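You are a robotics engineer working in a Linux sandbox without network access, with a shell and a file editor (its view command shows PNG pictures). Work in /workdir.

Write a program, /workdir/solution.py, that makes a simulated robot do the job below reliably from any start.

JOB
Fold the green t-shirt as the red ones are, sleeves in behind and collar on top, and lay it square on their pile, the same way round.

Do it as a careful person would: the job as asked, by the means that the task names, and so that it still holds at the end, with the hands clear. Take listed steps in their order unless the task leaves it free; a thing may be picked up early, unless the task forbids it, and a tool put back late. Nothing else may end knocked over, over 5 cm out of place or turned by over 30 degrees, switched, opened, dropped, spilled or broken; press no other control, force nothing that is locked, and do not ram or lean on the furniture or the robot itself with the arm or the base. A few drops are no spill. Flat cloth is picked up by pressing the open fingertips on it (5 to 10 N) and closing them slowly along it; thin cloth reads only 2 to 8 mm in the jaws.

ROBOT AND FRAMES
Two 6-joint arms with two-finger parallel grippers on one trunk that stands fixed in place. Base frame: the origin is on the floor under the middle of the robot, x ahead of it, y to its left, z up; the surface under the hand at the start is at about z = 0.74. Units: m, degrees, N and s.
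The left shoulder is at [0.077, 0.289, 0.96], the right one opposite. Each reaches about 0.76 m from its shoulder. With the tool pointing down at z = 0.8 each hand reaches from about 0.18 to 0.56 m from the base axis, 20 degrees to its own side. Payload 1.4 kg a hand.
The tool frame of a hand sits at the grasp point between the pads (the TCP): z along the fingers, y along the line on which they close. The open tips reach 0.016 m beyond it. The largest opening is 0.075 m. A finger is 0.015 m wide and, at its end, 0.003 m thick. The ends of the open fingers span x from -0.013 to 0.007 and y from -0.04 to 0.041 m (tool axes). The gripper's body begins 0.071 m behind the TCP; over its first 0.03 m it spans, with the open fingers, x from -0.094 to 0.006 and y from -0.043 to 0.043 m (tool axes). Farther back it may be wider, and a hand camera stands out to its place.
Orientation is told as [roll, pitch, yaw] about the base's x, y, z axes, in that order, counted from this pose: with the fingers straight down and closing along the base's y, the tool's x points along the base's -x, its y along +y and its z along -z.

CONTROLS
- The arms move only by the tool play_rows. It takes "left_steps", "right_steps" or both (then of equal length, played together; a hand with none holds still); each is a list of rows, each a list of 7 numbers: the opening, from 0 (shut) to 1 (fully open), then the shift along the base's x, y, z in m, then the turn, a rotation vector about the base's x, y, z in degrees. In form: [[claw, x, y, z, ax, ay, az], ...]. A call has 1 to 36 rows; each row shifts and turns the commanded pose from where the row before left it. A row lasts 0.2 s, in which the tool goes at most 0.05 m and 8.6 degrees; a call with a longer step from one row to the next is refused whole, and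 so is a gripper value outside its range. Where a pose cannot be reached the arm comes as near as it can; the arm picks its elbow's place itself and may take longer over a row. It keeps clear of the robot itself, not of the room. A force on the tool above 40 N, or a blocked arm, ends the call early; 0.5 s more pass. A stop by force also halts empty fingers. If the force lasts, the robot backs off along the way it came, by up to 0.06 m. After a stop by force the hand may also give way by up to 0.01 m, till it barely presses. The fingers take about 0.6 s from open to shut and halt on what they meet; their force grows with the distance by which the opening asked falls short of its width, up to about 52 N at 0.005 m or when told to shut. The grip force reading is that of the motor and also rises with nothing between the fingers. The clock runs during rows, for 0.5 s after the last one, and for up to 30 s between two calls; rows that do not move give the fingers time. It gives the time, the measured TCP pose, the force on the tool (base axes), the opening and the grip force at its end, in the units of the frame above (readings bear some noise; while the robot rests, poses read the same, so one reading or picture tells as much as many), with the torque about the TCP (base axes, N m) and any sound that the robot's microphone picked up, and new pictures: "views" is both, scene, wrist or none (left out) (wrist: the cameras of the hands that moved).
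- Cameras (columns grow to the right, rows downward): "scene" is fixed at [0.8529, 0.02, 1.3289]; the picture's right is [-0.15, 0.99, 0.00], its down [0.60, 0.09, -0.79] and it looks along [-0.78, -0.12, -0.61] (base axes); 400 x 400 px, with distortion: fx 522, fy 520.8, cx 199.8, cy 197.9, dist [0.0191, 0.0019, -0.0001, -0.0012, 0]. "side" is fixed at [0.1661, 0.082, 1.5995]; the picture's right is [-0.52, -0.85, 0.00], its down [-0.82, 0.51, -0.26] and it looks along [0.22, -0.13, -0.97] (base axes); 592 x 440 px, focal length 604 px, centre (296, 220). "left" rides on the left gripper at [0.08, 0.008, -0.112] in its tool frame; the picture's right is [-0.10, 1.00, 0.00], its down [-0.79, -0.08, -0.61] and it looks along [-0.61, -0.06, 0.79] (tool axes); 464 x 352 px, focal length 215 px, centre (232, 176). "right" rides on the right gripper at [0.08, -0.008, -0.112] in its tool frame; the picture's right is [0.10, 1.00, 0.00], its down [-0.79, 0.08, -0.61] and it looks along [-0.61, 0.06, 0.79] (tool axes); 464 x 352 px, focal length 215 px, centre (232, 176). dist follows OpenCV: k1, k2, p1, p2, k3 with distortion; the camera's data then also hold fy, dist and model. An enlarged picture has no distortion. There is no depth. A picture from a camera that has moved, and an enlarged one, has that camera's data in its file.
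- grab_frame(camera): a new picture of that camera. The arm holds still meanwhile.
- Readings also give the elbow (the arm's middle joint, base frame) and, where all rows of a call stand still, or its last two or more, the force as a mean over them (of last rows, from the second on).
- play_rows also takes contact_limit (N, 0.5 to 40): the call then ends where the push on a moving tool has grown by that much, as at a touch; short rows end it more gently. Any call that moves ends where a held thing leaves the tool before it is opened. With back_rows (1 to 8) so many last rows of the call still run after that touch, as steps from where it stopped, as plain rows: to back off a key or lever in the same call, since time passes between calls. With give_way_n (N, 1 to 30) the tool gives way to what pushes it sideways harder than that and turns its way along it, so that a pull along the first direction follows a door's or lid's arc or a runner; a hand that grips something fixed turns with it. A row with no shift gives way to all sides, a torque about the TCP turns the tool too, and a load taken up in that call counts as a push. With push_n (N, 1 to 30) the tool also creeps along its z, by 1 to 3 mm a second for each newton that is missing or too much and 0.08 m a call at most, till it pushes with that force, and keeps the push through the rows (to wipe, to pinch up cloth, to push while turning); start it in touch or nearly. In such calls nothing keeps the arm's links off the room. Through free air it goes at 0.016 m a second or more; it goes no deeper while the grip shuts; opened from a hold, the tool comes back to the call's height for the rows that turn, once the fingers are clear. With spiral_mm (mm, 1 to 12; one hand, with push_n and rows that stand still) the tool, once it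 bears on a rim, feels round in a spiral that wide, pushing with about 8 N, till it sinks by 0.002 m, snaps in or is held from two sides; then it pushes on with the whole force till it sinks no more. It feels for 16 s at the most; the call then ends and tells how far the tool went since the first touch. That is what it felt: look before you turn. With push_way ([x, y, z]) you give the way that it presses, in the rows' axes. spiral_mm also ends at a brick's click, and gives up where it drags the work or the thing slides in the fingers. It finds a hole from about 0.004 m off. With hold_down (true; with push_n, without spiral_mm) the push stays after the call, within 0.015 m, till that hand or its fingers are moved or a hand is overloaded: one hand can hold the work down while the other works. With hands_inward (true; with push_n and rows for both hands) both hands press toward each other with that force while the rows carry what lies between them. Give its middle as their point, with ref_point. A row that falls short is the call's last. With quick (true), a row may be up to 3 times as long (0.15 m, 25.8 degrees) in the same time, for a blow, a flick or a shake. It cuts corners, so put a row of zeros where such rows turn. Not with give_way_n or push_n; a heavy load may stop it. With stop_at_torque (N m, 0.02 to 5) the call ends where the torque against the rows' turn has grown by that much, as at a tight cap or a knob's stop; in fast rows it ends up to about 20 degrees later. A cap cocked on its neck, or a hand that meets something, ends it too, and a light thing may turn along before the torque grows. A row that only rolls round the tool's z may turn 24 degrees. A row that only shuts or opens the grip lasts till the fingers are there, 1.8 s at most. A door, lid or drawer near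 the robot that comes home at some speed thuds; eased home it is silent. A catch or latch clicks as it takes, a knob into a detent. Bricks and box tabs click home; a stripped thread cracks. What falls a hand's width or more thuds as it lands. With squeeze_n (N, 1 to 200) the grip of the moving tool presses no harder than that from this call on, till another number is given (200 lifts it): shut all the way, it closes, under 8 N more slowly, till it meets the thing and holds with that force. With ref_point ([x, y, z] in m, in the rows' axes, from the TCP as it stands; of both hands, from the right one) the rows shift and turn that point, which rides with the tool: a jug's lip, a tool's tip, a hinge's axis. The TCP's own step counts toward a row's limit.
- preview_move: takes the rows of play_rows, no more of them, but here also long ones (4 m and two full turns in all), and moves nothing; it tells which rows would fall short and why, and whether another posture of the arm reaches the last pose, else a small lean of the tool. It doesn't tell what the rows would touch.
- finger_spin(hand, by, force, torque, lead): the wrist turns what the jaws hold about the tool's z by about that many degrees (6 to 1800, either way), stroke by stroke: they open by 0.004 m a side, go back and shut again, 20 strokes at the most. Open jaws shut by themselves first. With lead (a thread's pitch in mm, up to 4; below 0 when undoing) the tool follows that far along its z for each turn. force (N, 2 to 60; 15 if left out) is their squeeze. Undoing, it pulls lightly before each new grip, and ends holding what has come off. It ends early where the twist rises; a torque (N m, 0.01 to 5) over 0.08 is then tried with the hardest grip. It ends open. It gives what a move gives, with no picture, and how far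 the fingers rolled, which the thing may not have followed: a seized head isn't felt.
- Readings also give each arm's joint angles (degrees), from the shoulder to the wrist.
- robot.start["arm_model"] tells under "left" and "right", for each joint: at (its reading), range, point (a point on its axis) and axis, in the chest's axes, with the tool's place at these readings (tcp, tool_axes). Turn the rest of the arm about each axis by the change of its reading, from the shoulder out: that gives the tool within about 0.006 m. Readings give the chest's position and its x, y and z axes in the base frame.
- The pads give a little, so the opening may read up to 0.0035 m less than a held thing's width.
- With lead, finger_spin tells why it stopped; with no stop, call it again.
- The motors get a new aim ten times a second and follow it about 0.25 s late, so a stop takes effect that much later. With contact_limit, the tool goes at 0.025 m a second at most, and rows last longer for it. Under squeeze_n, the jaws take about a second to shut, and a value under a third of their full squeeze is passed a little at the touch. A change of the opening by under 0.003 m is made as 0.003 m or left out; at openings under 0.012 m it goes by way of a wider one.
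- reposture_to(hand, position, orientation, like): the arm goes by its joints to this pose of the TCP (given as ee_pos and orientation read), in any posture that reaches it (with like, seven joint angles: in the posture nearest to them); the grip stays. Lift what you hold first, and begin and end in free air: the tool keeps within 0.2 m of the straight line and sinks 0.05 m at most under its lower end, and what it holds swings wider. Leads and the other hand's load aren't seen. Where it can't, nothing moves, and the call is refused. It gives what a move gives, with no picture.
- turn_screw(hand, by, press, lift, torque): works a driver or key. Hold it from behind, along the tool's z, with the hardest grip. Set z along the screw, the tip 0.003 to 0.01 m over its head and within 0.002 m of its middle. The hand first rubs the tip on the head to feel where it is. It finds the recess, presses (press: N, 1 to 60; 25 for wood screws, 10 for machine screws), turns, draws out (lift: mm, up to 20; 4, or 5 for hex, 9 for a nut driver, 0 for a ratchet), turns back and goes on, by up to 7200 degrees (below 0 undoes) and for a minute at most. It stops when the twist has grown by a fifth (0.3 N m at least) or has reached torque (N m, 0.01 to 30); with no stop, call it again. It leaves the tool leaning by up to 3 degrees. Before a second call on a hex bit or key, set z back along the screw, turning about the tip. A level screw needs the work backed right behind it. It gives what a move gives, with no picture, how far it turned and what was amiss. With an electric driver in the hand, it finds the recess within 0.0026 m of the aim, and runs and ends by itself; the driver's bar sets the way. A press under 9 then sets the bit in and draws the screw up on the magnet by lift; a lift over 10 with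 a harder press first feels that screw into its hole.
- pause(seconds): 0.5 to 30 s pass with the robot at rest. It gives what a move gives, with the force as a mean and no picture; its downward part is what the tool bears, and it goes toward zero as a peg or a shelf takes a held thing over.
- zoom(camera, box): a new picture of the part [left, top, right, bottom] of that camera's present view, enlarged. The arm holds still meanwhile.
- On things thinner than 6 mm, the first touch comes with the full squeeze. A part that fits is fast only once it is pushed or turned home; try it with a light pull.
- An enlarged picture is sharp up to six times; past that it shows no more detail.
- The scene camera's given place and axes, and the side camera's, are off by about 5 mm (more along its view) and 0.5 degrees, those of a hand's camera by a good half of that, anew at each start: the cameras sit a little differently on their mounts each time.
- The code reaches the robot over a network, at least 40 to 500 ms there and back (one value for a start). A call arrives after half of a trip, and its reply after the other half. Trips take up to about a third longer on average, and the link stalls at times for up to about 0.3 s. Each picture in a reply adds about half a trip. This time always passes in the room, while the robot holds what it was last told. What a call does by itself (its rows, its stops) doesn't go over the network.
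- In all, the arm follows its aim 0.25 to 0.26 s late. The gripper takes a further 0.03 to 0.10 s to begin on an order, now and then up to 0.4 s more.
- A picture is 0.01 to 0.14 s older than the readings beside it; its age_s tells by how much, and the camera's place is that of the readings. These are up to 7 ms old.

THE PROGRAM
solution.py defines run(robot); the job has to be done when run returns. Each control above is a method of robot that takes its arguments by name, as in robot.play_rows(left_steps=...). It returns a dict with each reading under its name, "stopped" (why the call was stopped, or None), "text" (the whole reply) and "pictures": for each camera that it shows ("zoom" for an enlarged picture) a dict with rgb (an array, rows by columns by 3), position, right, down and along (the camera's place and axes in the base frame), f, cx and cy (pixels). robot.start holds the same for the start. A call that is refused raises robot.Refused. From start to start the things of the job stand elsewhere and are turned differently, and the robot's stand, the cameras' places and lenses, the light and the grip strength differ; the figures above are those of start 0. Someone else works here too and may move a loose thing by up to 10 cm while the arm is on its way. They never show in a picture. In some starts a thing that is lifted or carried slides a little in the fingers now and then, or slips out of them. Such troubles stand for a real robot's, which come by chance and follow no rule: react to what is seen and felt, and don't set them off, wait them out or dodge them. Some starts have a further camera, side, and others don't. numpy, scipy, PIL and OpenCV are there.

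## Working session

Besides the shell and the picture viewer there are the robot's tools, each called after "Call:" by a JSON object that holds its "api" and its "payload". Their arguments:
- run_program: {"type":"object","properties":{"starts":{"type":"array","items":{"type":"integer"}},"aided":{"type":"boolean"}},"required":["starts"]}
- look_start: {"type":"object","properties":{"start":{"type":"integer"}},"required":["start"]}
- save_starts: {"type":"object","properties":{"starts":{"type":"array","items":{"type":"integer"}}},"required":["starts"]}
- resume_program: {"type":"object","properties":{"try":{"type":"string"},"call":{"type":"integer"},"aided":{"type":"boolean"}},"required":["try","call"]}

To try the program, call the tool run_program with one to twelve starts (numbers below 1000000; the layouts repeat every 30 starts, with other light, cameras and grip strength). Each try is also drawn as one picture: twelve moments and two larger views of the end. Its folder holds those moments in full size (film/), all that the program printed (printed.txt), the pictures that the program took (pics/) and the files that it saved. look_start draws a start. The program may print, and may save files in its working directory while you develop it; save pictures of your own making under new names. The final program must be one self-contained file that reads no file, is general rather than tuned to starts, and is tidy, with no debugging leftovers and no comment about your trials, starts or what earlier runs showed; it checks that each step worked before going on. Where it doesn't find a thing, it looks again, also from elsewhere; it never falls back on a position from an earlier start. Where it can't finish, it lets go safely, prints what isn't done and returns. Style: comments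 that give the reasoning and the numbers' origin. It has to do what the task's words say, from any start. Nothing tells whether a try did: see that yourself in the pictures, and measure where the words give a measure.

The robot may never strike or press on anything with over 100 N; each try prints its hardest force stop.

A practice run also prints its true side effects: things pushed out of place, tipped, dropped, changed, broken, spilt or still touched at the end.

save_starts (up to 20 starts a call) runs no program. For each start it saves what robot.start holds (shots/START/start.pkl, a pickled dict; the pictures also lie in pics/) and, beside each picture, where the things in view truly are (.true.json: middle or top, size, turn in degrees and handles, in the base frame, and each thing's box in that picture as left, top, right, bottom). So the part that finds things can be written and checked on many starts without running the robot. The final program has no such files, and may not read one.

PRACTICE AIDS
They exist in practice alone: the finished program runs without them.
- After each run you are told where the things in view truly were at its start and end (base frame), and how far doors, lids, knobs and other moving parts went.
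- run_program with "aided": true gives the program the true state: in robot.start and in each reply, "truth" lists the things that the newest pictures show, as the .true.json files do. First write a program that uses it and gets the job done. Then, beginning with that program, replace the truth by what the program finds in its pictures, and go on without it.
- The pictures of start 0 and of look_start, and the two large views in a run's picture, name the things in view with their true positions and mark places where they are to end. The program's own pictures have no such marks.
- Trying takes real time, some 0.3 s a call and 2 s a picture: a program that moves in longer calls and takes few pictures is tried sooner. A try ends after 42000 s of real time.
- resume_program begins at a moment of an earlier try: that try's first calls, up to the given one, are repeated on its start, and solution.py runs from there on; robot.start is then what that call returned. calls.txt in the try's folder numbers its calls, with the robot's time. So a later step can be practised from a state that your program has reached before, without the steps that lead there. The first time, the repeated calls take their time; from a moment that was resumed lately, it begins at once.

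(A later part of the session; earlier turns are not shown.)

View /workdir/v/a.png

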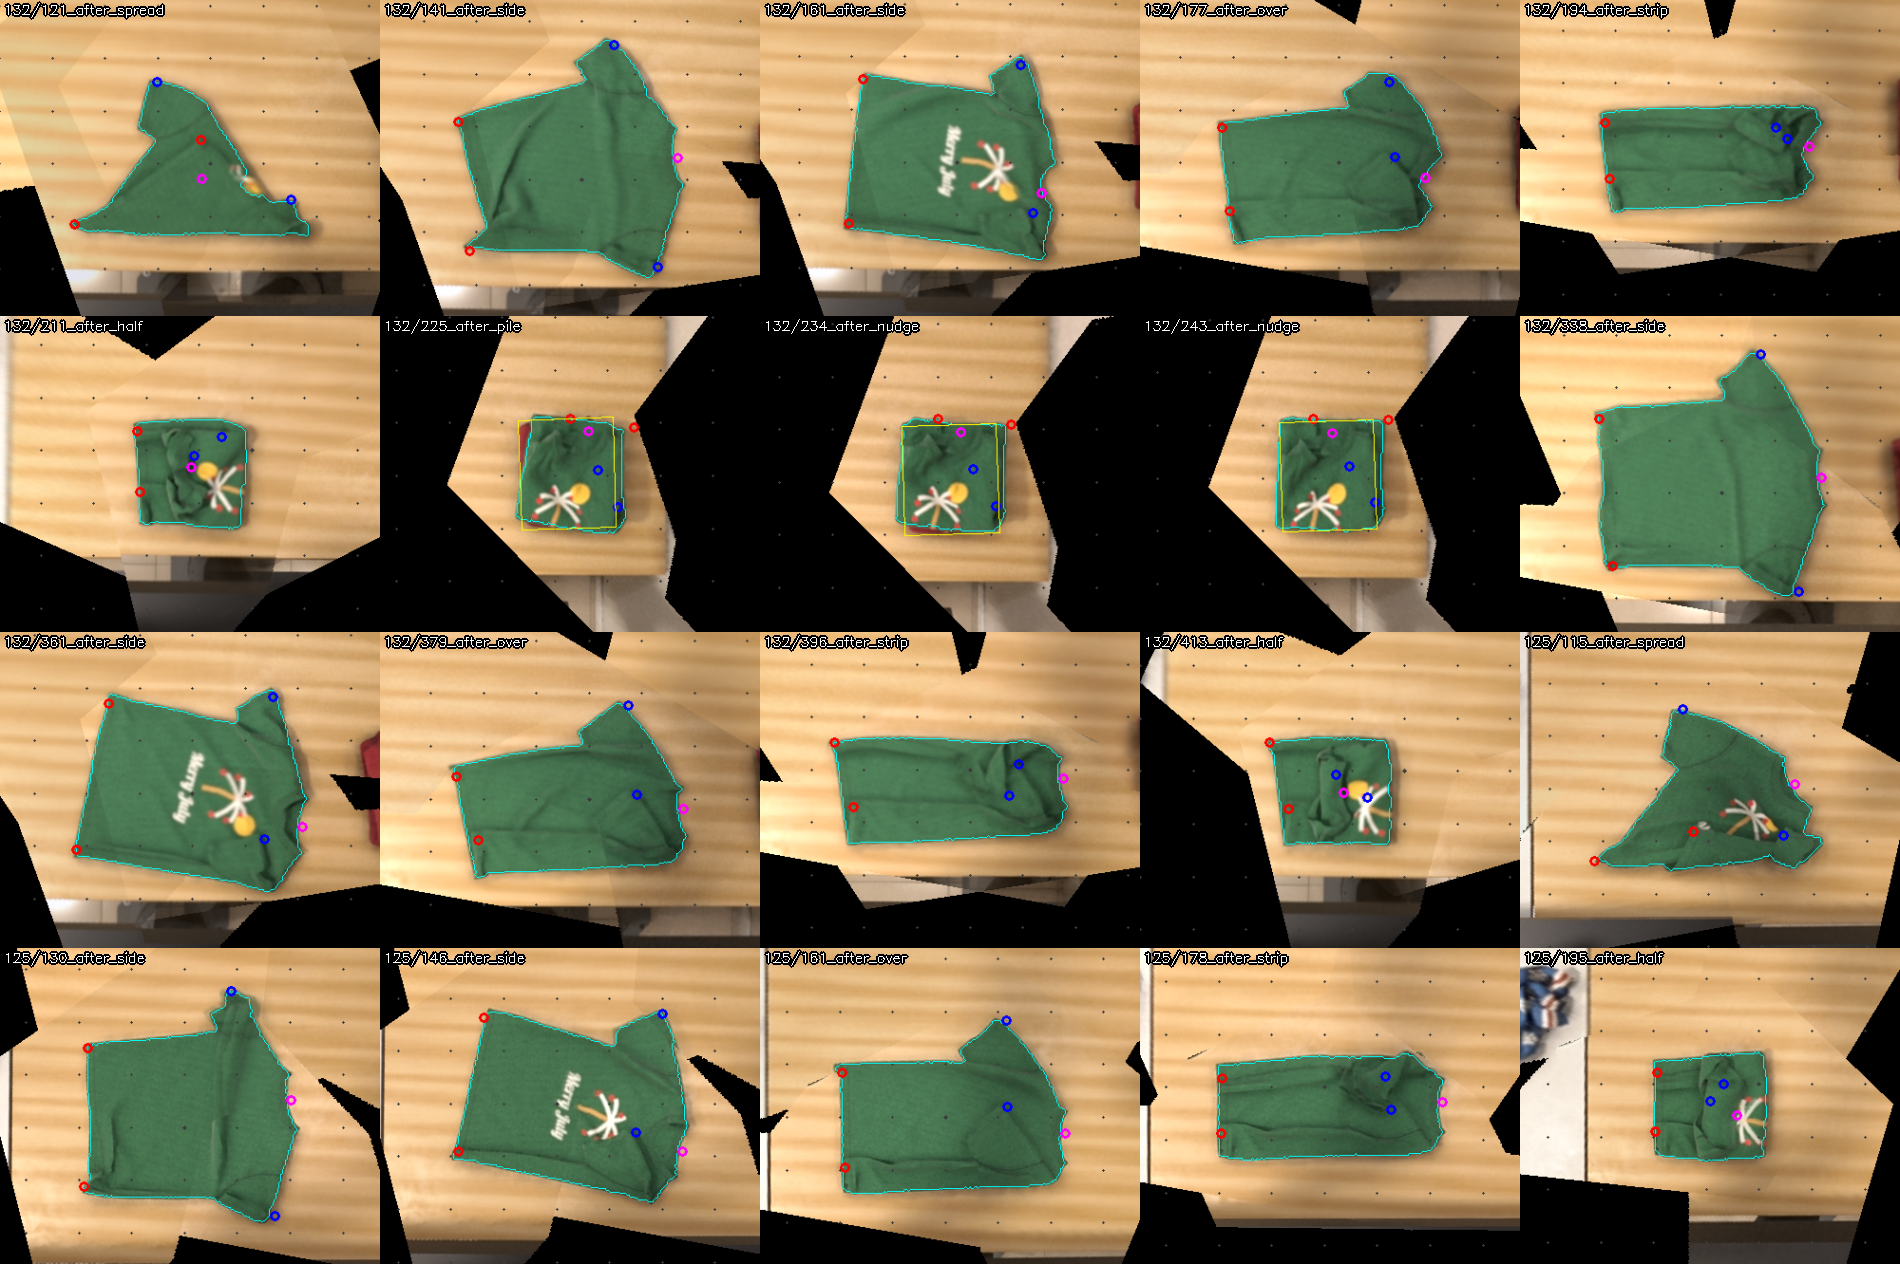

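```bash
cd /workdir; wc -l src/*.py; cat tools/mk.sh; cat exp/e17.py
```

```text
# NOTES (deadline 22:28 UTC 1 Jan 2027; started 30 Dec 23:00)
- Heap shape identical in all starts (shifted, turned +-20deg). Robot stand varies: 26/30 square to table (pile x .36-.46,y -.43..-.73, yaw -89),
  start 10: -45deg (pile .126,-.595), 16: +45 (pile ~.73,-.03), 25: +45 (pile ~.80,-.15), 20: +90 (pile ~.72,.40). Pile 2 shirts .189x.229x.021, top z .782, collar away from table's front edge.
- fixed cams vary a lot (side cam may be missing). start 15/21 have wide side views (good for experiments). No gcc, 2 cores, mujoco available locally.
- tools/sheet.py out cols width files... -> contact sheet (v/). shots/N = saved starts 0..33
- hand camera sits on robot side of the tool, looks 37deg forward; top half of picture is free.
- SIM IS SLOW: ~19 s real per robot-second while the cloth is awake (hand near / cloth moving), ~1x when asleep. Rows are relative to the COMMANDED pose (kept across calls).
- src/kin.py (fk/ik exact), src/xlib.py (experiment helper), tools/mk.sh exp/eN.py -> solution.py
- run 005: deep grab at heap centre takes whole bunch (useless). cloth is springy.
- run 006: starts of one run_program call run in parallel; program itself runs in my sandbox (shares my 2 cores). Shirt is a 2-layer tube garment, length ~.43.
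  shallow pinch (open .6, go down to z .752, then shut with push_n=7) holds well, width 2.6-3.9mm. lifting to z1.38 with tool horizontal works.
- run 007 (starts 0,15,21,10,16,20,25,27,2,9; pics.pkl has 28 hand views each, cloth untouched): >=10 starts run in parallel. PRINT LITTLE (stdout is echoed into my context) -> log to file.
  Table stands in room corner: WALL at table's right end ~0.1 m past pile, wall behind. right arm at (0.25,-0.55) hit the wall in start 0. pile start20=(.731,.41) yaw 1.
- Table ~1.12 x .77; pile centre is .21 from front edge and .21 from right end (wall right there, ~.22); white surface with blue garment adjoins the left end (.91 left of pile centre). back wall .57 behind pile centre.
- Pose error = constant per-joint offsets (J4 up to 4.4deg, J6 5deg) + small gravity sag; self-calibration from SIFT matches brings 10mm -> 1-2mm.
PLAN: calibrate -> lowest-point regrasps on table until diagonal (sleeve tip + opposite hem corner) -> 2-hand lay-down -> fit folded template -> hem corners -> lay face down
  -> side folds -> half fold -> ONE-handed carry to pile (left arm can't reach it).
   165 src/a_arm.py
   246 src/b_cal.py
   230 src/c_rig.py
   172 src/d_see.py
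    97 src/d_shirt.py
   304 src/e_work.py
   615 src/f_job.py
  1829 total
#!/bin/bash
# usage: mk.sh exp/file.py   (dev build: src/*.py + harness + experiment)
cd /workdir; (echo "import os;os.environ['OPENBLAS_NUM_THREADS']='1'"; cat src/*.py tools/dev.py "$@") > solution.py; python3 -c "import ast;ast.parse(open('solution.py').read())"; date
def overdue(job):
    last=job.history[-1] if job.history else ''
    return time.time()-_T0>(6600 if last in ('over','strip','half') else 4800) and last not in ('pile','nudge') or time.time()-_T0>7200
run=guarded(run)
```

```bash
cd /workdir; cat src/f_job.py
```

```text
# ---------------------------------------------------------------- the job

INSET = 0.021       # a corner is pinched this far inside its tip, where it is wider than the jaws
EDGE_OPENING = 0.55     # 41 mm: one finger lands beside the edge and pushes all its layers into the jaws
FOLD_LINE = 0.088   # the side folds lie this far from the middle
STRIP_WIDTH = 0.189 # between the two side folds, with the cloth that their rounded edges take up
SLEEVE_ROOT = np.array([0.362, 0.155])      # just inside the shoulder's edge, in line with the side seam
FOLDED = np.array([0.229, 0.189])           # a folded red shirt, from its fold to its collar's tips and across
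SIGNS = ((1, "+"), (-1, "-"))
UNFOLDED = "isn't folded and on the pile"
CHEST = np.array([-0.042, -0.012])          # where its print shows, from its middle
SEAT = np.array([0.004, -0.003])            # where its middle shows on the pile, whose Box lacks the collars' fine tips
HITCH = np.array([0.012, 0.02])             # the folded shirt is drawn this far inside a corner of its fold
# Arcs for folding: the way gone and the height, as shares of the whole way. A side comes
# down early and is drawn flat; the collar's end stays up, or it would drag the rest along.
FLAP_ARC = [(0.07, 0.2), (0.2, 0.34), (0.38, 0.4), (0.58, 0.32), (0.76, 0.16), (0.9, 0.04), (1, 0)]
HALF_ARC = [((1 - math.cos(a)) / 2, 0.225 * math.sin(a)) for a in np.radians([30, 60, 90, 120, 150, 180])]


class Lane(Box):
    """The ground for a lay. The held edge ends at `centre`, with the cloth toward `yaw` from it.
    The cloth hangs `drop` from the hands, the right one `lead` ahead of the left along the cloth."""

    def __init__(self, centre, yaw, drop, lead=0):
        super().__init__(centre, yaw, (0, 0))
        self.drop, self.lead, self.run = drop, lead, drop + 0.06

    def stations(self, points, span):
        """From the points up to the top, and from there down, for hands `span` apart."""
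        start, across = (points["left"] + points["right"]) / 2, points["left"] - points["right"]
        turn = wrap(self.yaw + 90 - heading(across))
        peak, high = self.world([self.run, 0]), self.drop + 0.035
        width = math.sqrt(max(span**2 - self.lead**2, 0.01))
        up, down = {}, {}
        for hand, side in SIDE.items():
            def station(centre, z, share, width, slope):
                along, rise = way(slope)
                ahead = -side * self.lead / 2 * share * at(-along * way(self.yaw), rise)
                point = at(centre + side * width / 2 * way(self.yaw + 90 - turn * (1 - share)), TABLE + z) + ahead
                return point, turn * share, UPRIGHT
            up[hand] = [(at(points[hand], TABLE + 0.06), 0, UPRIGHT),
                        station(start + 0.25 * (peak - start), 0.17, 0.4, min(norm(across), width), 90),
                        station(start + 0.65 * (peak - start), 0.1 + 0.55 * high, 0.85, width - 0.03, 90),
                        station(peak, high, 1, width + 0.015, 90)]
            down[hand] = [station(self.world([self.run * (1 - gone), 0]), 0.009 + (high - 0.009) * left, 1, width + more, slope)
                          for gone, left, more, slope in ((0.05, 0.88, 0.012, 90), (0.25, 0.66, 0.012, 75), (0.5, 0.42, 0.012, 55),
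                                                          (0.75, 0.2, 0.008, 35), (0.9, 0.06, 0.003, 15), (1, 0, -0.002, 0))]
        return up, down

    def shorten(self, rig, points, span):
        """Takes as much off the run as the arms are too short for."""
        while self.run > 0.2 and any(rig.reach(hand, up[-1][0], self.yaw) is None for wide in (span, span + 0.06)
                                     for hand, up in self.stations(points, wide)[0].items()):
            self.run -= 0.01
        self.run -= 0.01 * (self.run < self.drop + 0.06)


def axle_for(hitch):
    """Cloth drawn by one point follows as a trailer does: there is a point beyond its
    middle that only ever moves toward the hitch. For a flat load their distances from
    the middle multiply to the square of the load's mean radius, here 78 mm."""
    middle = np.array([0.012, 0])      # the sleeves lie toward the collar
    return middle - unit(hitch - middle) * 0.078**2 / norm(hitch - middle)


def trailed(box, hitch, pull):
    """Where a Box comes to lie when its hitch is drawn straight on by `pull`."""
    rod = hitch - axle_for(hitch)
    off = math.radians(wrap(box.yaw + heading(rod) - heading(pull)))
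    yaw = box.yaw + math.degrees(2 * math.atan(math.tan(off / 2) * math.exp(-norm(pull) / norm(rod))) - off)
    return Box(box.world(hitch) + pull - turned(hitch, yaw), yaw, box.size)


class Job(Bench):
    def __init__(self, robot):
        super().__init__(robot)
        self.history = []       # the steps done so far
        self.undone = UNFOLDED  # what is still wrong with the shirt, or None

    def lay_out(self):
        """Chooses the ground for the work: before the robot, but clear of the pile and the table's end."""
        self.look_round()
        corners = self.table.corners()
        self.front, self.end = corners[:, 0].min(), corners[:, 1].max()
        self.middle = float(np.clip(0, self.pile.centre[1] + 0.46, self.end - 0.26))
        self.field = Box((0.47, self.middle), 0, (0.5, 0.52))
        # The shirt will lie across, collar to the right. The left hand has to get at its far hem
        # corner and the right at its far sleeve; a hand can pinch up to 0.64 m from its shoulder.
        ground = Box((max(0.27, self.front) + 0.17, self.middle), 0, (0.3, 0.4))
        far = {"left": ground.world([0.07, 0.19]), "right": ground.world([0.14, -0.14])}
        if self.table.depth(ground.corners()).min() < 0 or any(norm(far[hand] - SHOULDER[hand][:2]) > 0.64 for hand in HANDS):
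            raise Trouble("too little of the table is within both arms' reach")
        self.touch_table(HANDS)
        self.bare_pile = self.pile      # as it was last seen without the green shirt
        self.history.append("start")

    def corner_grip(self, tip, yaw=None, stray=90, opening=OPENING):
        """A grip just inside a corner. After a miss the jaws go wider and close another way."""
        inward, _ = self.top.inward(tip)
        yaw = (heading(inward) if yaw is None else yaw) + (0, 45, -45, 90)[self.misses % 4]
        xy = tip + (INSET + 0.003 * min(self.misses, 2)) * inward
        return Grip(xy, yaw, stray, self.ground(xy), min(0.65, opening + 0.1 * self.misses))

    def ground(self, xy):
        return PILE_TOP if self.pile.depth(xy) > -0.02 else TABLE

    def lay(self, spots, points, span, lane):
        """Lifts the held cloth, draws it taut and lays it toward the robot, so that the table drags it flat."""
        rig = self.rig
        up, down = lane.stations(points, span)
        self.carry(spots, up, 0.3)
        for _ in range(6):
            told, got = (norm(rig.tip("left", q["left"]) - rig.tip("right", q["right"]))
                         for q in (rig.aim, {hand: rig.posture(hand) for hand in HANDS}))
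            trace("stretch", round(told, 3), round(got, 3), [float(rig.width(h)) for h in HANDS])
            span += 0.03
            wider = {hand: way[-1:] for hand, way in lane.stations(points, span)[0].items()}
            if told - got > 0.02 or not all(rig.holds(hand) and self.route(spots[hand], wider[hand])[0] is not None for hand in HANDS):
                break
            self.carry(spots, wider, 0.15)
        taut = lane.stations(points, got)[1]
        if all(q is not None for hand in HANDS for q in self.route(spots[hand], taut[hand])):
            down = taut
        self.carry(spots, down, 0.24)
        self.let_go(spots, down, -0.012 * way(lane.yaw))

    def plan_lay(self, grips, span, lanes):
        points = {hand: grip.xy for hand, grip in grips.items()}
        for lane in lanes:
            lane.shorten(self.rig, points, span)
            up, down = lane.stations(points, span)
            spots = self.plan(grips, {hand: up[hand] + down[hand] for hand in HANDS})
            if spots:
                return spots, lane
        trace("no plan", points)
        return None, None

    def pinch_and_lay(self, grips, span, lanes):
        spots, lane = self.plan_lay(grips, span, lanes)
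        if spots:
            trace("lane", lane.centre, lane.yaw, round(lane.run, 2))
            self.pinch(spots)
            self.lay(spots, {hand: grip.xy for hand, grip in grips.items()}, span, lane)
        return bool(spots)

    def tips(self, lie):
        """Places to hang the shirt from, best first. A sleeve is best of all."""
        top, last = self.top, self.last()
        reach = norm(top.rim - top.grid.xy[top.shirt].mean(0))
        tips = top.rim[[k for k in np.argsort(-reach) if reach[k] >= np.roll(reach, 8 - k)[:17].max()]]
        if last in ("half", "pile", "nudge") and top.printed.any():
            # By its fold, where the print is, the shirt would stay folded.
            tips = tips[np.argsort(-norm(tips - top.grid.xy[top.printed].mean(0)))]
        elif last != "start":
            # The near tips were held last and would give the same lay again; the far ones hung lowest.
            tips = tips[np.argsort(-tips[:, 0])]
        sleeves = [lie.sleeve_tip(side) for side, sign in SIGNS if lie.merit > 0.5 and lie.shows("sleeve" + sign, "shoulder" + sign) > 0.5]
        if last == "strip":
            sleeves = [top.rim.mean(0) + [0, -0.1]]     # they lie on top, halfway to the collar
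        tips = [tip for tip in sleeves if tip is not None] + list(tips)
        # Every second time that this hasn't led on to folding, the next tip has its turn.
        vain = list(itertools.takewhile("over".__ne__, reversed(self.history))).count("spread")
        return np.roll(tips, -(vain // 2 % 3 + self.misses // 2), axis=0)

    def spread(self, tips):
        """Hangs the shirt from a tip, trails it out on the table, takes what hung lowest and lays it down by both.
        Below a sleeve hangs the other sleeve or the opposite hem corner, and both lay the shirt open."""
        rig = self.rig
        choices = [(hand, tip) for some in (tips[:3], tips[3:]) for hand in HANDS[::-1] for tip in some]
        for hand, tip in choices:
            grip = self.corner_grip(tip)
            high, end = self.field.world(np.array([[0.05, -0.11], [-0.17, 0.27]]) * [1, SIDE[hand]])
            up = [at(grip.xy, grip.z + 0.08), at((grip.xy + high) / 2, TABLE + 0.3), at(high, TABLE + 0.53)]
            down = [at(high + (end - high) * gone, TABLE + z) for gone, z in ((0.1, 0.42), (0.25, 0.3), (0.5, 0.21), (0.75, 0.15), (1, 0.1))]
            # High up the tips have to point outward. They swing out early, so that the elbow needn't straighten and brake.
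            up, down = ([(p, 0, np.interp(p[2] - TABLE, [0.12, 0.3, 0.53], [0, 48, 92]) * unit((p - SHOULDER[hand])[:2])) for p in points] for points in (up, down))
            spots = self.plan({hand: grip}, {hand: up + down})
            if spots:
                break
        else:
            raise Trouble("the shirt lies out of reach")
        other, along = OTHER[hand], unit(end - high)
        self.pinch(spots)
        self.carry(spots, {hand: up}, 0.27)
        self.carry(spots, {hand: down}, 0.27)
        for self.misses in range(3):
            top = self.look(area(Box(end - 0.31 * along, heading(along), (0.38, 0.26))), [other], tag="trail", whole=False)
            if not rig.holds(hand) or not len(top.rim):
                raise Trouble("the shirt has slipped out")
            low = top.rim[(norm(top.rim - end) * ((top.rim - end) @ along < 0)).argmax()]
            grip, span = self.corner_grip(low), norm(low - end)
            points = {hand: end, other: grip.xy}
            lane = Lane((max(0.27, self.front + 0.025), self.middle), 0, 0.33)
            lane.shorten(rig, points, span)
            second = self.plan({other: grip}, {other: lane.stations(points, span)[0][other][:1]})
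            if not second:
                break
            try:
                self.pinch(second)
            except Miss as miss:
                trace("MISS", miss)
                continue
            self.lay({**spots, **second}, points, span, lane)
            return True
        raise Trouble("the shirt's other end can't be taken")

    def side_lanes(self):
        return [Lane((max(0.27, self.front) + more, self.middle), 0, 0.42, 0.06) for more in (0, 0.025)]

    def lay_by_side(self, lie):
        """Lays the shirt across, with its collar to the right, by the hem corner and the sleeve of one side.
        The sleeve's tip may leave a pleat across the chest, and is far to reach; its root is the other choice."""
        found = []
        for side, sign in SIGNS:
            place = SLEEVE_ROOT * [1, side]
            fit = lie.near(place)
            # Where a lay has left a pleat across the chest, each end needs its own fit.
            upper = fit if self.last() in ("hem", "side") and fit.share > 0.52 else lie
            hem, tip = lie.hem_corner(side), upper.sleeve_tip(side)
            if hem is None or tip is None or lie.shows("side" + sign) < 0.2:
                continue
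            # With the collar to the right, side 1 is the far one; brought near, it turns the shirt over.
            face_up = (lie.print_shows() > 0.001) != (side > 0)
            if upper.shows("sleeve" + sign) + upper.shows("shoulder" + sign, "neck" + sign) > 0.45 and 0.21 < norm(hem - tip) < 0.42:
                bad = max(self.top.inward(hem)[1], self.top.inward(tip)[1]) - face_up
                found.append((bad, hem, self.corner_grip(tip), 0.325))
                if fit.share > 0.6:
                    root = Grip(fit.world(place), fit.yaw + 90 + 28 * side, 45, opening=EDGE_OPENING)
                    found.append((bad + 0.3 * (-1)**self.repeats("side"), hem, root, 0.335))
        for bad, hem, grip, span in sorted(found, key=lambda option: option[0]):
            trace("side", round(bad, 2), hem, grip.xy, span)
            grips = {"left": self.corner_grip(hem, heading(grip.xy - hem), opening=EDGE_OPENING), "right": grip}
            if self.pinch_and_lay(grips, span, self.side_lanes()):
                return True
        return False

    def hem_lanes(self):
        """The left hand takes the right hem corner next, and can't get at it to the right of y = -0.1.
        Where the table ends too soon for that, the shirt is laid aslant."""
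        y = min(0.07, self.end - 0.15)
        yaw = float(np.clip((self.end - y - 0.22) * 220, -16, -7))
        x = max(0.28, self.front + 0.03) - 0.15 * way(yaw)[1]
        return [Lane((x + more, y), yaw, 0.42) for more in (0, 0.025)]

    def lay_by_hem(self, lie):
        corners = [lie.hem_corner(side) for side in (1, -1)]
        if any(p is None for p in corners) or lie.shows("hem+", "hem-") + lie.shows("side+", "side-") < 0.7:
            return False
        # With side 1 in the left hand, the shirt comes down with the same face up.
        pairs = (corners, corners[::-1]) if lie.print_shows() > 0.001 else (corners[::-1], corners)
< truncated lines 253-367 >
... ends, HALF_ARC, {}, {}):
                return True
        return False

    def bundle(self):
        """The shirt folded in half, as a Box from the fold to the collar's tips, whose yaw points to the collar;
        None if it isn't. Where it has been lost on the way, the print tells that yaw: it lies toward the fold."""
        top = self.top
        printed = top.grid.xy[top.printed]
        if len(printed) * top.grid.step**2 < 0.002:
            return None
        box = self.outline_box(self.pile.yaw if top.z > PILE_TOP else 90 if self.last() == "half" else
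                               heading(top.grid.xy[top.shirt].mean(0) - printed.mean(0)))
        if box is None or not (0.16 < box.size[0] < 0.26 and 0.15 < box.size[1] < 0.23):
            return None
        tips = np.percentile(box.local(top.rim)[:, 0], 98) - box.size[0] / 2
        return Box(box.world([tips / 2, 0]), wrap(box.yaw), box.size + [tips, 0])

    def look_at_pile(self):
        """Finds the pile anew. Under the green shirt only a shift of it shows, as red beyond its edges.
        A small one is the upper shirt's alone, and then the green one belongs midway between the two."""
        views = self.views_of(area(Box(self.pile.centre, self.pile.yaw, self.pile.size + 0.08)), ["right"])
        grid = Grid(self.pile.centre, 0.28, 0.002)
        top = TopView(views, grid, PILE_FACE, 2.5)
        if (self.pile.depth(grid.xy[top.shirt]) > -0.02).mean() < 0.05 if top.area else True:
            self.pile = self.bare_pile = find_pile(views, grid, PILE_FACE) or self.pile
        else:
            bare = self.bare_pile
            red = bare.local(grid.xy[cv2.morphologyEx((top.red & ~top.shirt).astype(np.uint8), cv2.MORPH_OPEN, disc(2)) > 0])
            if len(red) > 200:
                low, high = np.percentile(red, [1, 99], axis=0)
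                shift = (high - bare.size / 2 - 0.004).clip(0) + (low + bare.size / 2 + 0.004).clip(None, 0)
                shift -= np.clip(shift / 2, -0.01, 0.01)
                if norm(shift) > norm(bare.local(self.pile.centre)):
                    self.pile = Box(bare.world(shift), bare.yaw, bare.size)
        trace("pile", vars(self.pile), views=views, outline=self.pile.corners(), z=PILE_FACE)
        self.rig.block = self.pile, PILE_TOP
        return views

    def tow_path(self, bundle, hitch, straight):
        """Places and turns of the hitch that bring the folded shirt square onto the pile, the
        last part `straight`; and a figure for how hard that way is on the cloth and the arm."""
        # Over a long way cloth gives in its plane, and swings into line as a trailer of half the length would.
        rod, line = 0.088, heading(hitch - axle_for(hitch))
        # The hand trails its aim and the cloth stretches, so that the aim lies a little beyond the pile's place and turn.
        goal = Box(self.pile.world(SEAT - [0.008, 0.013]), self.pile.yaw - 2.5, FOLDED)
        axle, first, last = hitch - rod * way(line), way(bundle.yaw + line), way(goal.yaw + line)
        end = goal.world(axle)
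        a, b, t = bundle.world(axle), end - straight * last, np.linspace(0, 1, 80)[:, None]
        curves = []
        for ahead, behind in itertools.product((0.03, 0.06, 0.1, 0.15, 0.2, 0.3, 0.4), repeat=2):
            p, q = a + ahead * first, b - behind * last
            track = (1 - t)**3 * a + 3 * t * (1 - t) * ((1 - t) * p + t * q) + t**3 * b
            facing = unit((1 - t)**2 * (p - a) + 2 * t * (1 - t) * (q - p) + t * t * (b - q))
            steer = math.degrees(math.atan(rod * (norm(np.diff(facing, axis=0)) / norm(np.diff(track, axis=0))).max()))
            places = np.vstack([track + rod * facing, end + rod * last])
            # A gentle curve is best, unless it leads more than 0.68 m from the shoulder, where the hand lies flat.
            curves.append((steer + 400 * max(0, norm(places - SHOULDER["right"][:2]).max() - 0.68), places, facing))
        effort, places, facing = min(curves, key=lambda curve: curve[0])
        turns = [wrap(heading(v) - heading(first)) for v in (*facing, last)]
        gone = np.r_[0, np.cumsum(norm(np.diff(places, axis=0)))]
        stops = np.linspace(0, gone[-1], max(4, math.ceil(gone[-1] / 0.03)) + 1)
        return np.array([np.interp(stops, gone, x) for x in places.T]).T, np.interp(stops, gone, turns), effort - 130 * straight

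    def hitch_grip(self, bundle, hitch):
        """A grip across the fold. With one finger beyond it, both halves come into the jaws; held by
        its top alone, the shirt would shear."""
        xy = bundle.world(hitch - 0.003 * min(self.misses, 2) * unit(hitch))
        return Grip(xy, bundle.yaw + 90, 15 + 15 * min(self.misses, 2), self.ground(xy) + 0.003, 0.6, strict=0.2)

    def onto_pile(self, bundle):
        """Tows the folded shirt by a corner of its fold over the table and up onto the pile.
        Hung from one hand it would fall into a tent, and the other hand doesn't reach that far."""
        hitch = HITCH - bundle.size / 2
        grip = self.hitch_grip(bundle, hitch)
        paths = [self.tow_path(bundle, hitch, straight) for straight in (0.2, 0.17, 0.14, 0.11, 0.08, 0.04)]
        for places, turns, effort in sorted(paths, key=lambda path: path[2]):
            trace("tow", [round(path[2]) for path in paths], round(effort), norm(places - SHOULDER["right"][:2]).max().round(2))
            to_go = np.r_[np.cumsum(norm(np.diff(places, axis=0))[::-1])[::-1], 0]
            # Drawn low over the pile's edge, the cloth would take the pile along; the last stretch flattens it again.
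            # Far out the hand lies so flat that it has to go higher too, for its camera's sake.
            heights = np.maximum.reduce([np.interp(to_go, [0, 0.03, 0.12, 0.2, 0.3, 0.4], [0.014, 0.02, 0.06, 0.06, 0.03, -0.017]) + PILE_TOP,
                                         np.interp(-self.pile.depth(places), [0.02, 0.12], [PILE_TOP + 0.042, TABLE]) * (to_go > 0.15),
                                         np.interp(norm(places - SHOULDER["right"][:2]), [0.63, 0.72], [TABLE, TABLE + 0.07])])
            heights[0] = grip.z + 0.012
            stations = {"right": [(at(xy, z), turn, UPRIGHT) for xy, z, turn in zip(places, heights, turns)]}
            spots = effort < 70 and self.plan({"right": grip}, stations)
            if spots:
                break
        else:
            trace("no plan", grip.xy)
            return False
        self.pinch(spots)
        self.carry(spots, stations, 0.12)
        snap(self.rig, "tow", ("side", "right"))
        self.let_go(spots, stations, 0.015 * way(self.pile.yaw + heading(hitch)))
        return True

    def askew(self, bundle):
        """How far each corner of the folded shirt is from the pile's corner, along and across."""
        return np.abs(self.pile.local(bundle.corners()) - Box(SEAT, 0, FOLDED).corners())

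    def nudge(self, bundle):
        """Draws a corner a little way, if that sets the shirt squarer on the pile. Cloth can't be pushed, so the pull
        has to lead away from its middle. At the open end the layers may part, so that is the second choice."""
        def misfit(box):
            return (self.askew(box)**4).mean()**0.25

        options = []
        for end, side in itertools.product((-1, 1), repeat=2):
            hitch = (bundle.size / 2 - HITCH) * [end, side]
            pulls = [pull for pull in area(Box((0, 0), 0, (0.09, 0.09)), 0.0041) if pull @ way(bundle.yaw + heading(hitch)) > 0.2 * norm(pull)]
            costs = [misfit(trailed(bundle, hitch, pull)) + 0.02 * norm(pull) + 0.002 * (end > 0) for pull in pulls]
            options.append((min(costs), hitch, pulls[np.argmin(costs)]))
        for cost, hitch, pull in sorted(options, key=lambda option: option[0]):
            if cost > misfit(bundle) - 0.002 or self.pile.depth(bundle.world(hitch)) < -0.005:
                continue
            grip, after = self.hitch_grip(bundle, hitch), trailed(bundle, hitch, pull)
            # The cloth stretches by some 5 mm before it slides.
            high = max(0.016, norm(pull) * 0.8)
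            stations = {"right": [(at(grip.xy + gone * (pull + 0.005 * unit(pull)), PILE_TOP + z), gone * wrap(after.yaw - bundle.yaw), UPRIGHT)
                                  for gone, z in ((0, 0.008), (0.2, high), (0.7, high), (1, 0.013))]}
            spots = self.plan({"right": grip}, stations)
            if spots:
                trace("nudge", hitch, pull, "expect", self.pile.local(after.centre), round(wrap(after.yaw - self.pile.yaw), 1))
                self.pinch(spots)
                self.carry(spots, stations, 0.06)
                self.let_go(spots, stations, 0.01 * unit(pull))
                return True
        return False

    def fault(self, bundle):
        """What keeps the shirt on the pile from being neat, or None. The task allows 25 mm
        in size and place and 15 mm of sticking out; some of that is kept for errors of sight."""
        top = self.top
        chest = bundle.local(top.grid.xy[top.printed]).mean(0)
        creases = top.creases(Box(bundle.world([-0.03, 0]), bundle.yaw, bundle.size - [0.06, 0]))     # short of the collar's own edge
        trace("lies", self.pile.local(bundle.centre), round(wrap(bundle.yaw - self.pile.yaw), 1), bundle.size, "askew", self.askew(bundle).max().round(3),
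              "out", -bundle.depth(top.rim).min().round(3), "fill", (top.area / bundle.size.prod()).round(2), "chest", chest, "creases", round(creases * 1e4, 1))
        checks = {"isn't of the pile's size": (np.abs(bundle.size - FOLDED) > 0.023).any(),
                  "isn't square on the pile": self.askew(bundle).max() > 0.023,
                  "sticks out": bundle.depth(top.rim).min() < -0.014 or top.area < 0.88 * bundle.size.prod(),
                  "has its collar out of place": (np.abs(chest - CHEST) > [0.035, 0.018]).any(),
                  "isn't smooth": creases > 0.0003}
        return next((text for text, found in checks.items() if found), None)

    def last(self):
        return self.history[-1]

    def repeats(self, name):
        """How often in a row that step has been the last."""
        return len(list(itertools.takewhile(name.__eq__, reversed(self.history))))

    def attempt(self, name, step, *things):
        """Tries a step. It is noted unless it has left the shirt as it was: if it doesn't apply or misses the cloth."""
        done = True
        try:
            done = step(*things)
        except Miss:
            done = False
            self.misses += 1
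            raise
        finally:
            if done:
                self.history.append(name)
                self.misses = 0
        return done

    def survey(self):
        """Looks at the shirt where the last step has left it, and at the height of its edges there."""
        last = self.last()
        if last in ("pile", "nudge"):
            views = self.look_at_pile()
            self.top = top = TopView(views, self.grid, PILE_TOP + 0.013)
            trace("after_" + last, views=views, outline=top.outline, z=top.z, lines=[self.pile.corners()[[0, 1, 2, 3, 0]]])
            if top.area > 0.02 and self.pile.depth(top.rim.mean(0)) > 0 and len(top.unseen()) < 5:
                return top
        near = max(0.275, self.front + 0.025)
        ground, z = {"start": (Box(self.top.outline.mean(0), 0, (0.3, 0.3)), 0.003),
                     "over": (Box((near + 0.16, self.middle), 0, (0.42, 0.5)), 0.003),
                     "strip": (Box((near + 0.1, self.middle), 0, (0.3, 0.5)), 0.007),
                     "half": (Box((near + 0.1, self.middle + 0.1), 0, (0.3, 0.32)), 0.015),
                     "pile": (self.field, 0.015)}.get(last, (self.field, 0.003))
        return self.look(area(ground), z=TABLE + z, tag="after_" + last)

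    def advance(self, patient):
        """Looks at the shirt and does the next step; returns whether the job is over.
        As long as it is `patient`, it begins again with a shirt that hasn't come out neat."""
        if not self.history:
            self.lay_out()
        last, before, top = self.last(), self.pile, self.survey()
        if not len(top.rim):
            raise Trouble("the shirt is nowhere to be seen")
        keen = self.misses < 4
        bundle = self.bundle() if last in ("half", "pile", "nudge") else None
        if bundle and top.z > PILE_TOP:
            self.undone = self.fault(bundle)
            trace("fault", self.undone)
            amiss = self.askew(bundle).max() > 0.019
            # A pile that has come along with the shirt would only go on doing so.
            steady = last == "pile" or norm(self.pile.centre - before.centre) < 0.012
            if amiss and keen and steady and self.repeats("nudge") < 3 and self.attempt("nudge", self.nudge, bundle):
                return False
            if not (self.undone and patient):
                return True
        elif bundle and keen:
            self.look_at_pile()
            if self.attempt("pile", self.onto_pile, bundle):
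                return False
        self.undone = UNFOLDED
        strip = self.outline_box(-90) if last == "strip" and keen else None
        if strip and strip.size[0] > 0.38 and 0.16 < strip.size[1] < 0.212 and self.attempt("half", self.fold_in_half, strip):
            return False
        lie = find_lies(top)[0]
        trace("lie", round(lie.merit, 2), round(lie.yaw), round(top.area, 3))
        steps = [("strip", self.fold_far_side)] * (last in ("over", "strip"))
        steps += [("over", self.turn_over)]
        # A step that has been repeated without laying the shirt out gives way to the next.
        steps += [("side", self.lay_by_side)] * (self.repeats("side") < 3 + int(lie.merit > 0.8))
        steps += [("hem", self.lay_by_hem)] * (self.repeats("hem") < 2)
        if not (keen and lie.merit > 0.35 and top.area > 0.05 and any(self.attempt(name, step, lie) for name, step in steps)):
            self.attempt("spread", self.spread, self.tips(lie))
        return False


def run(robot):
    """Folding takes eight steps if all goes well. Up to the 30th a poor result is
    begun again, which leaves 15 to bring the last attempt onto the pile."""
    job, troubles = Job(robot), []
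    for step in range(45):
        if overdue(job): break  # DEV
        try:
            if job.advance(patient=step < 30):
                break
            troubles = []
        except Miss as miss:
            trace("MISS", miss)
            troubles = [miss]
            if job.misses == 9:
                break
        except (Trouble, robot.Refused) as trouble:
            trace("TROUBLE", trouble)
            troubles.append(trouble)
            job.stand_back()
            if len(troubles) == 4:
                break
    trace("END", job.undone)
    if job.undone:
        print(f"Not done: the green shirt {job.undone}.", *(f"In the end, {trouble}." for trouble in troubles[-1:]))
```

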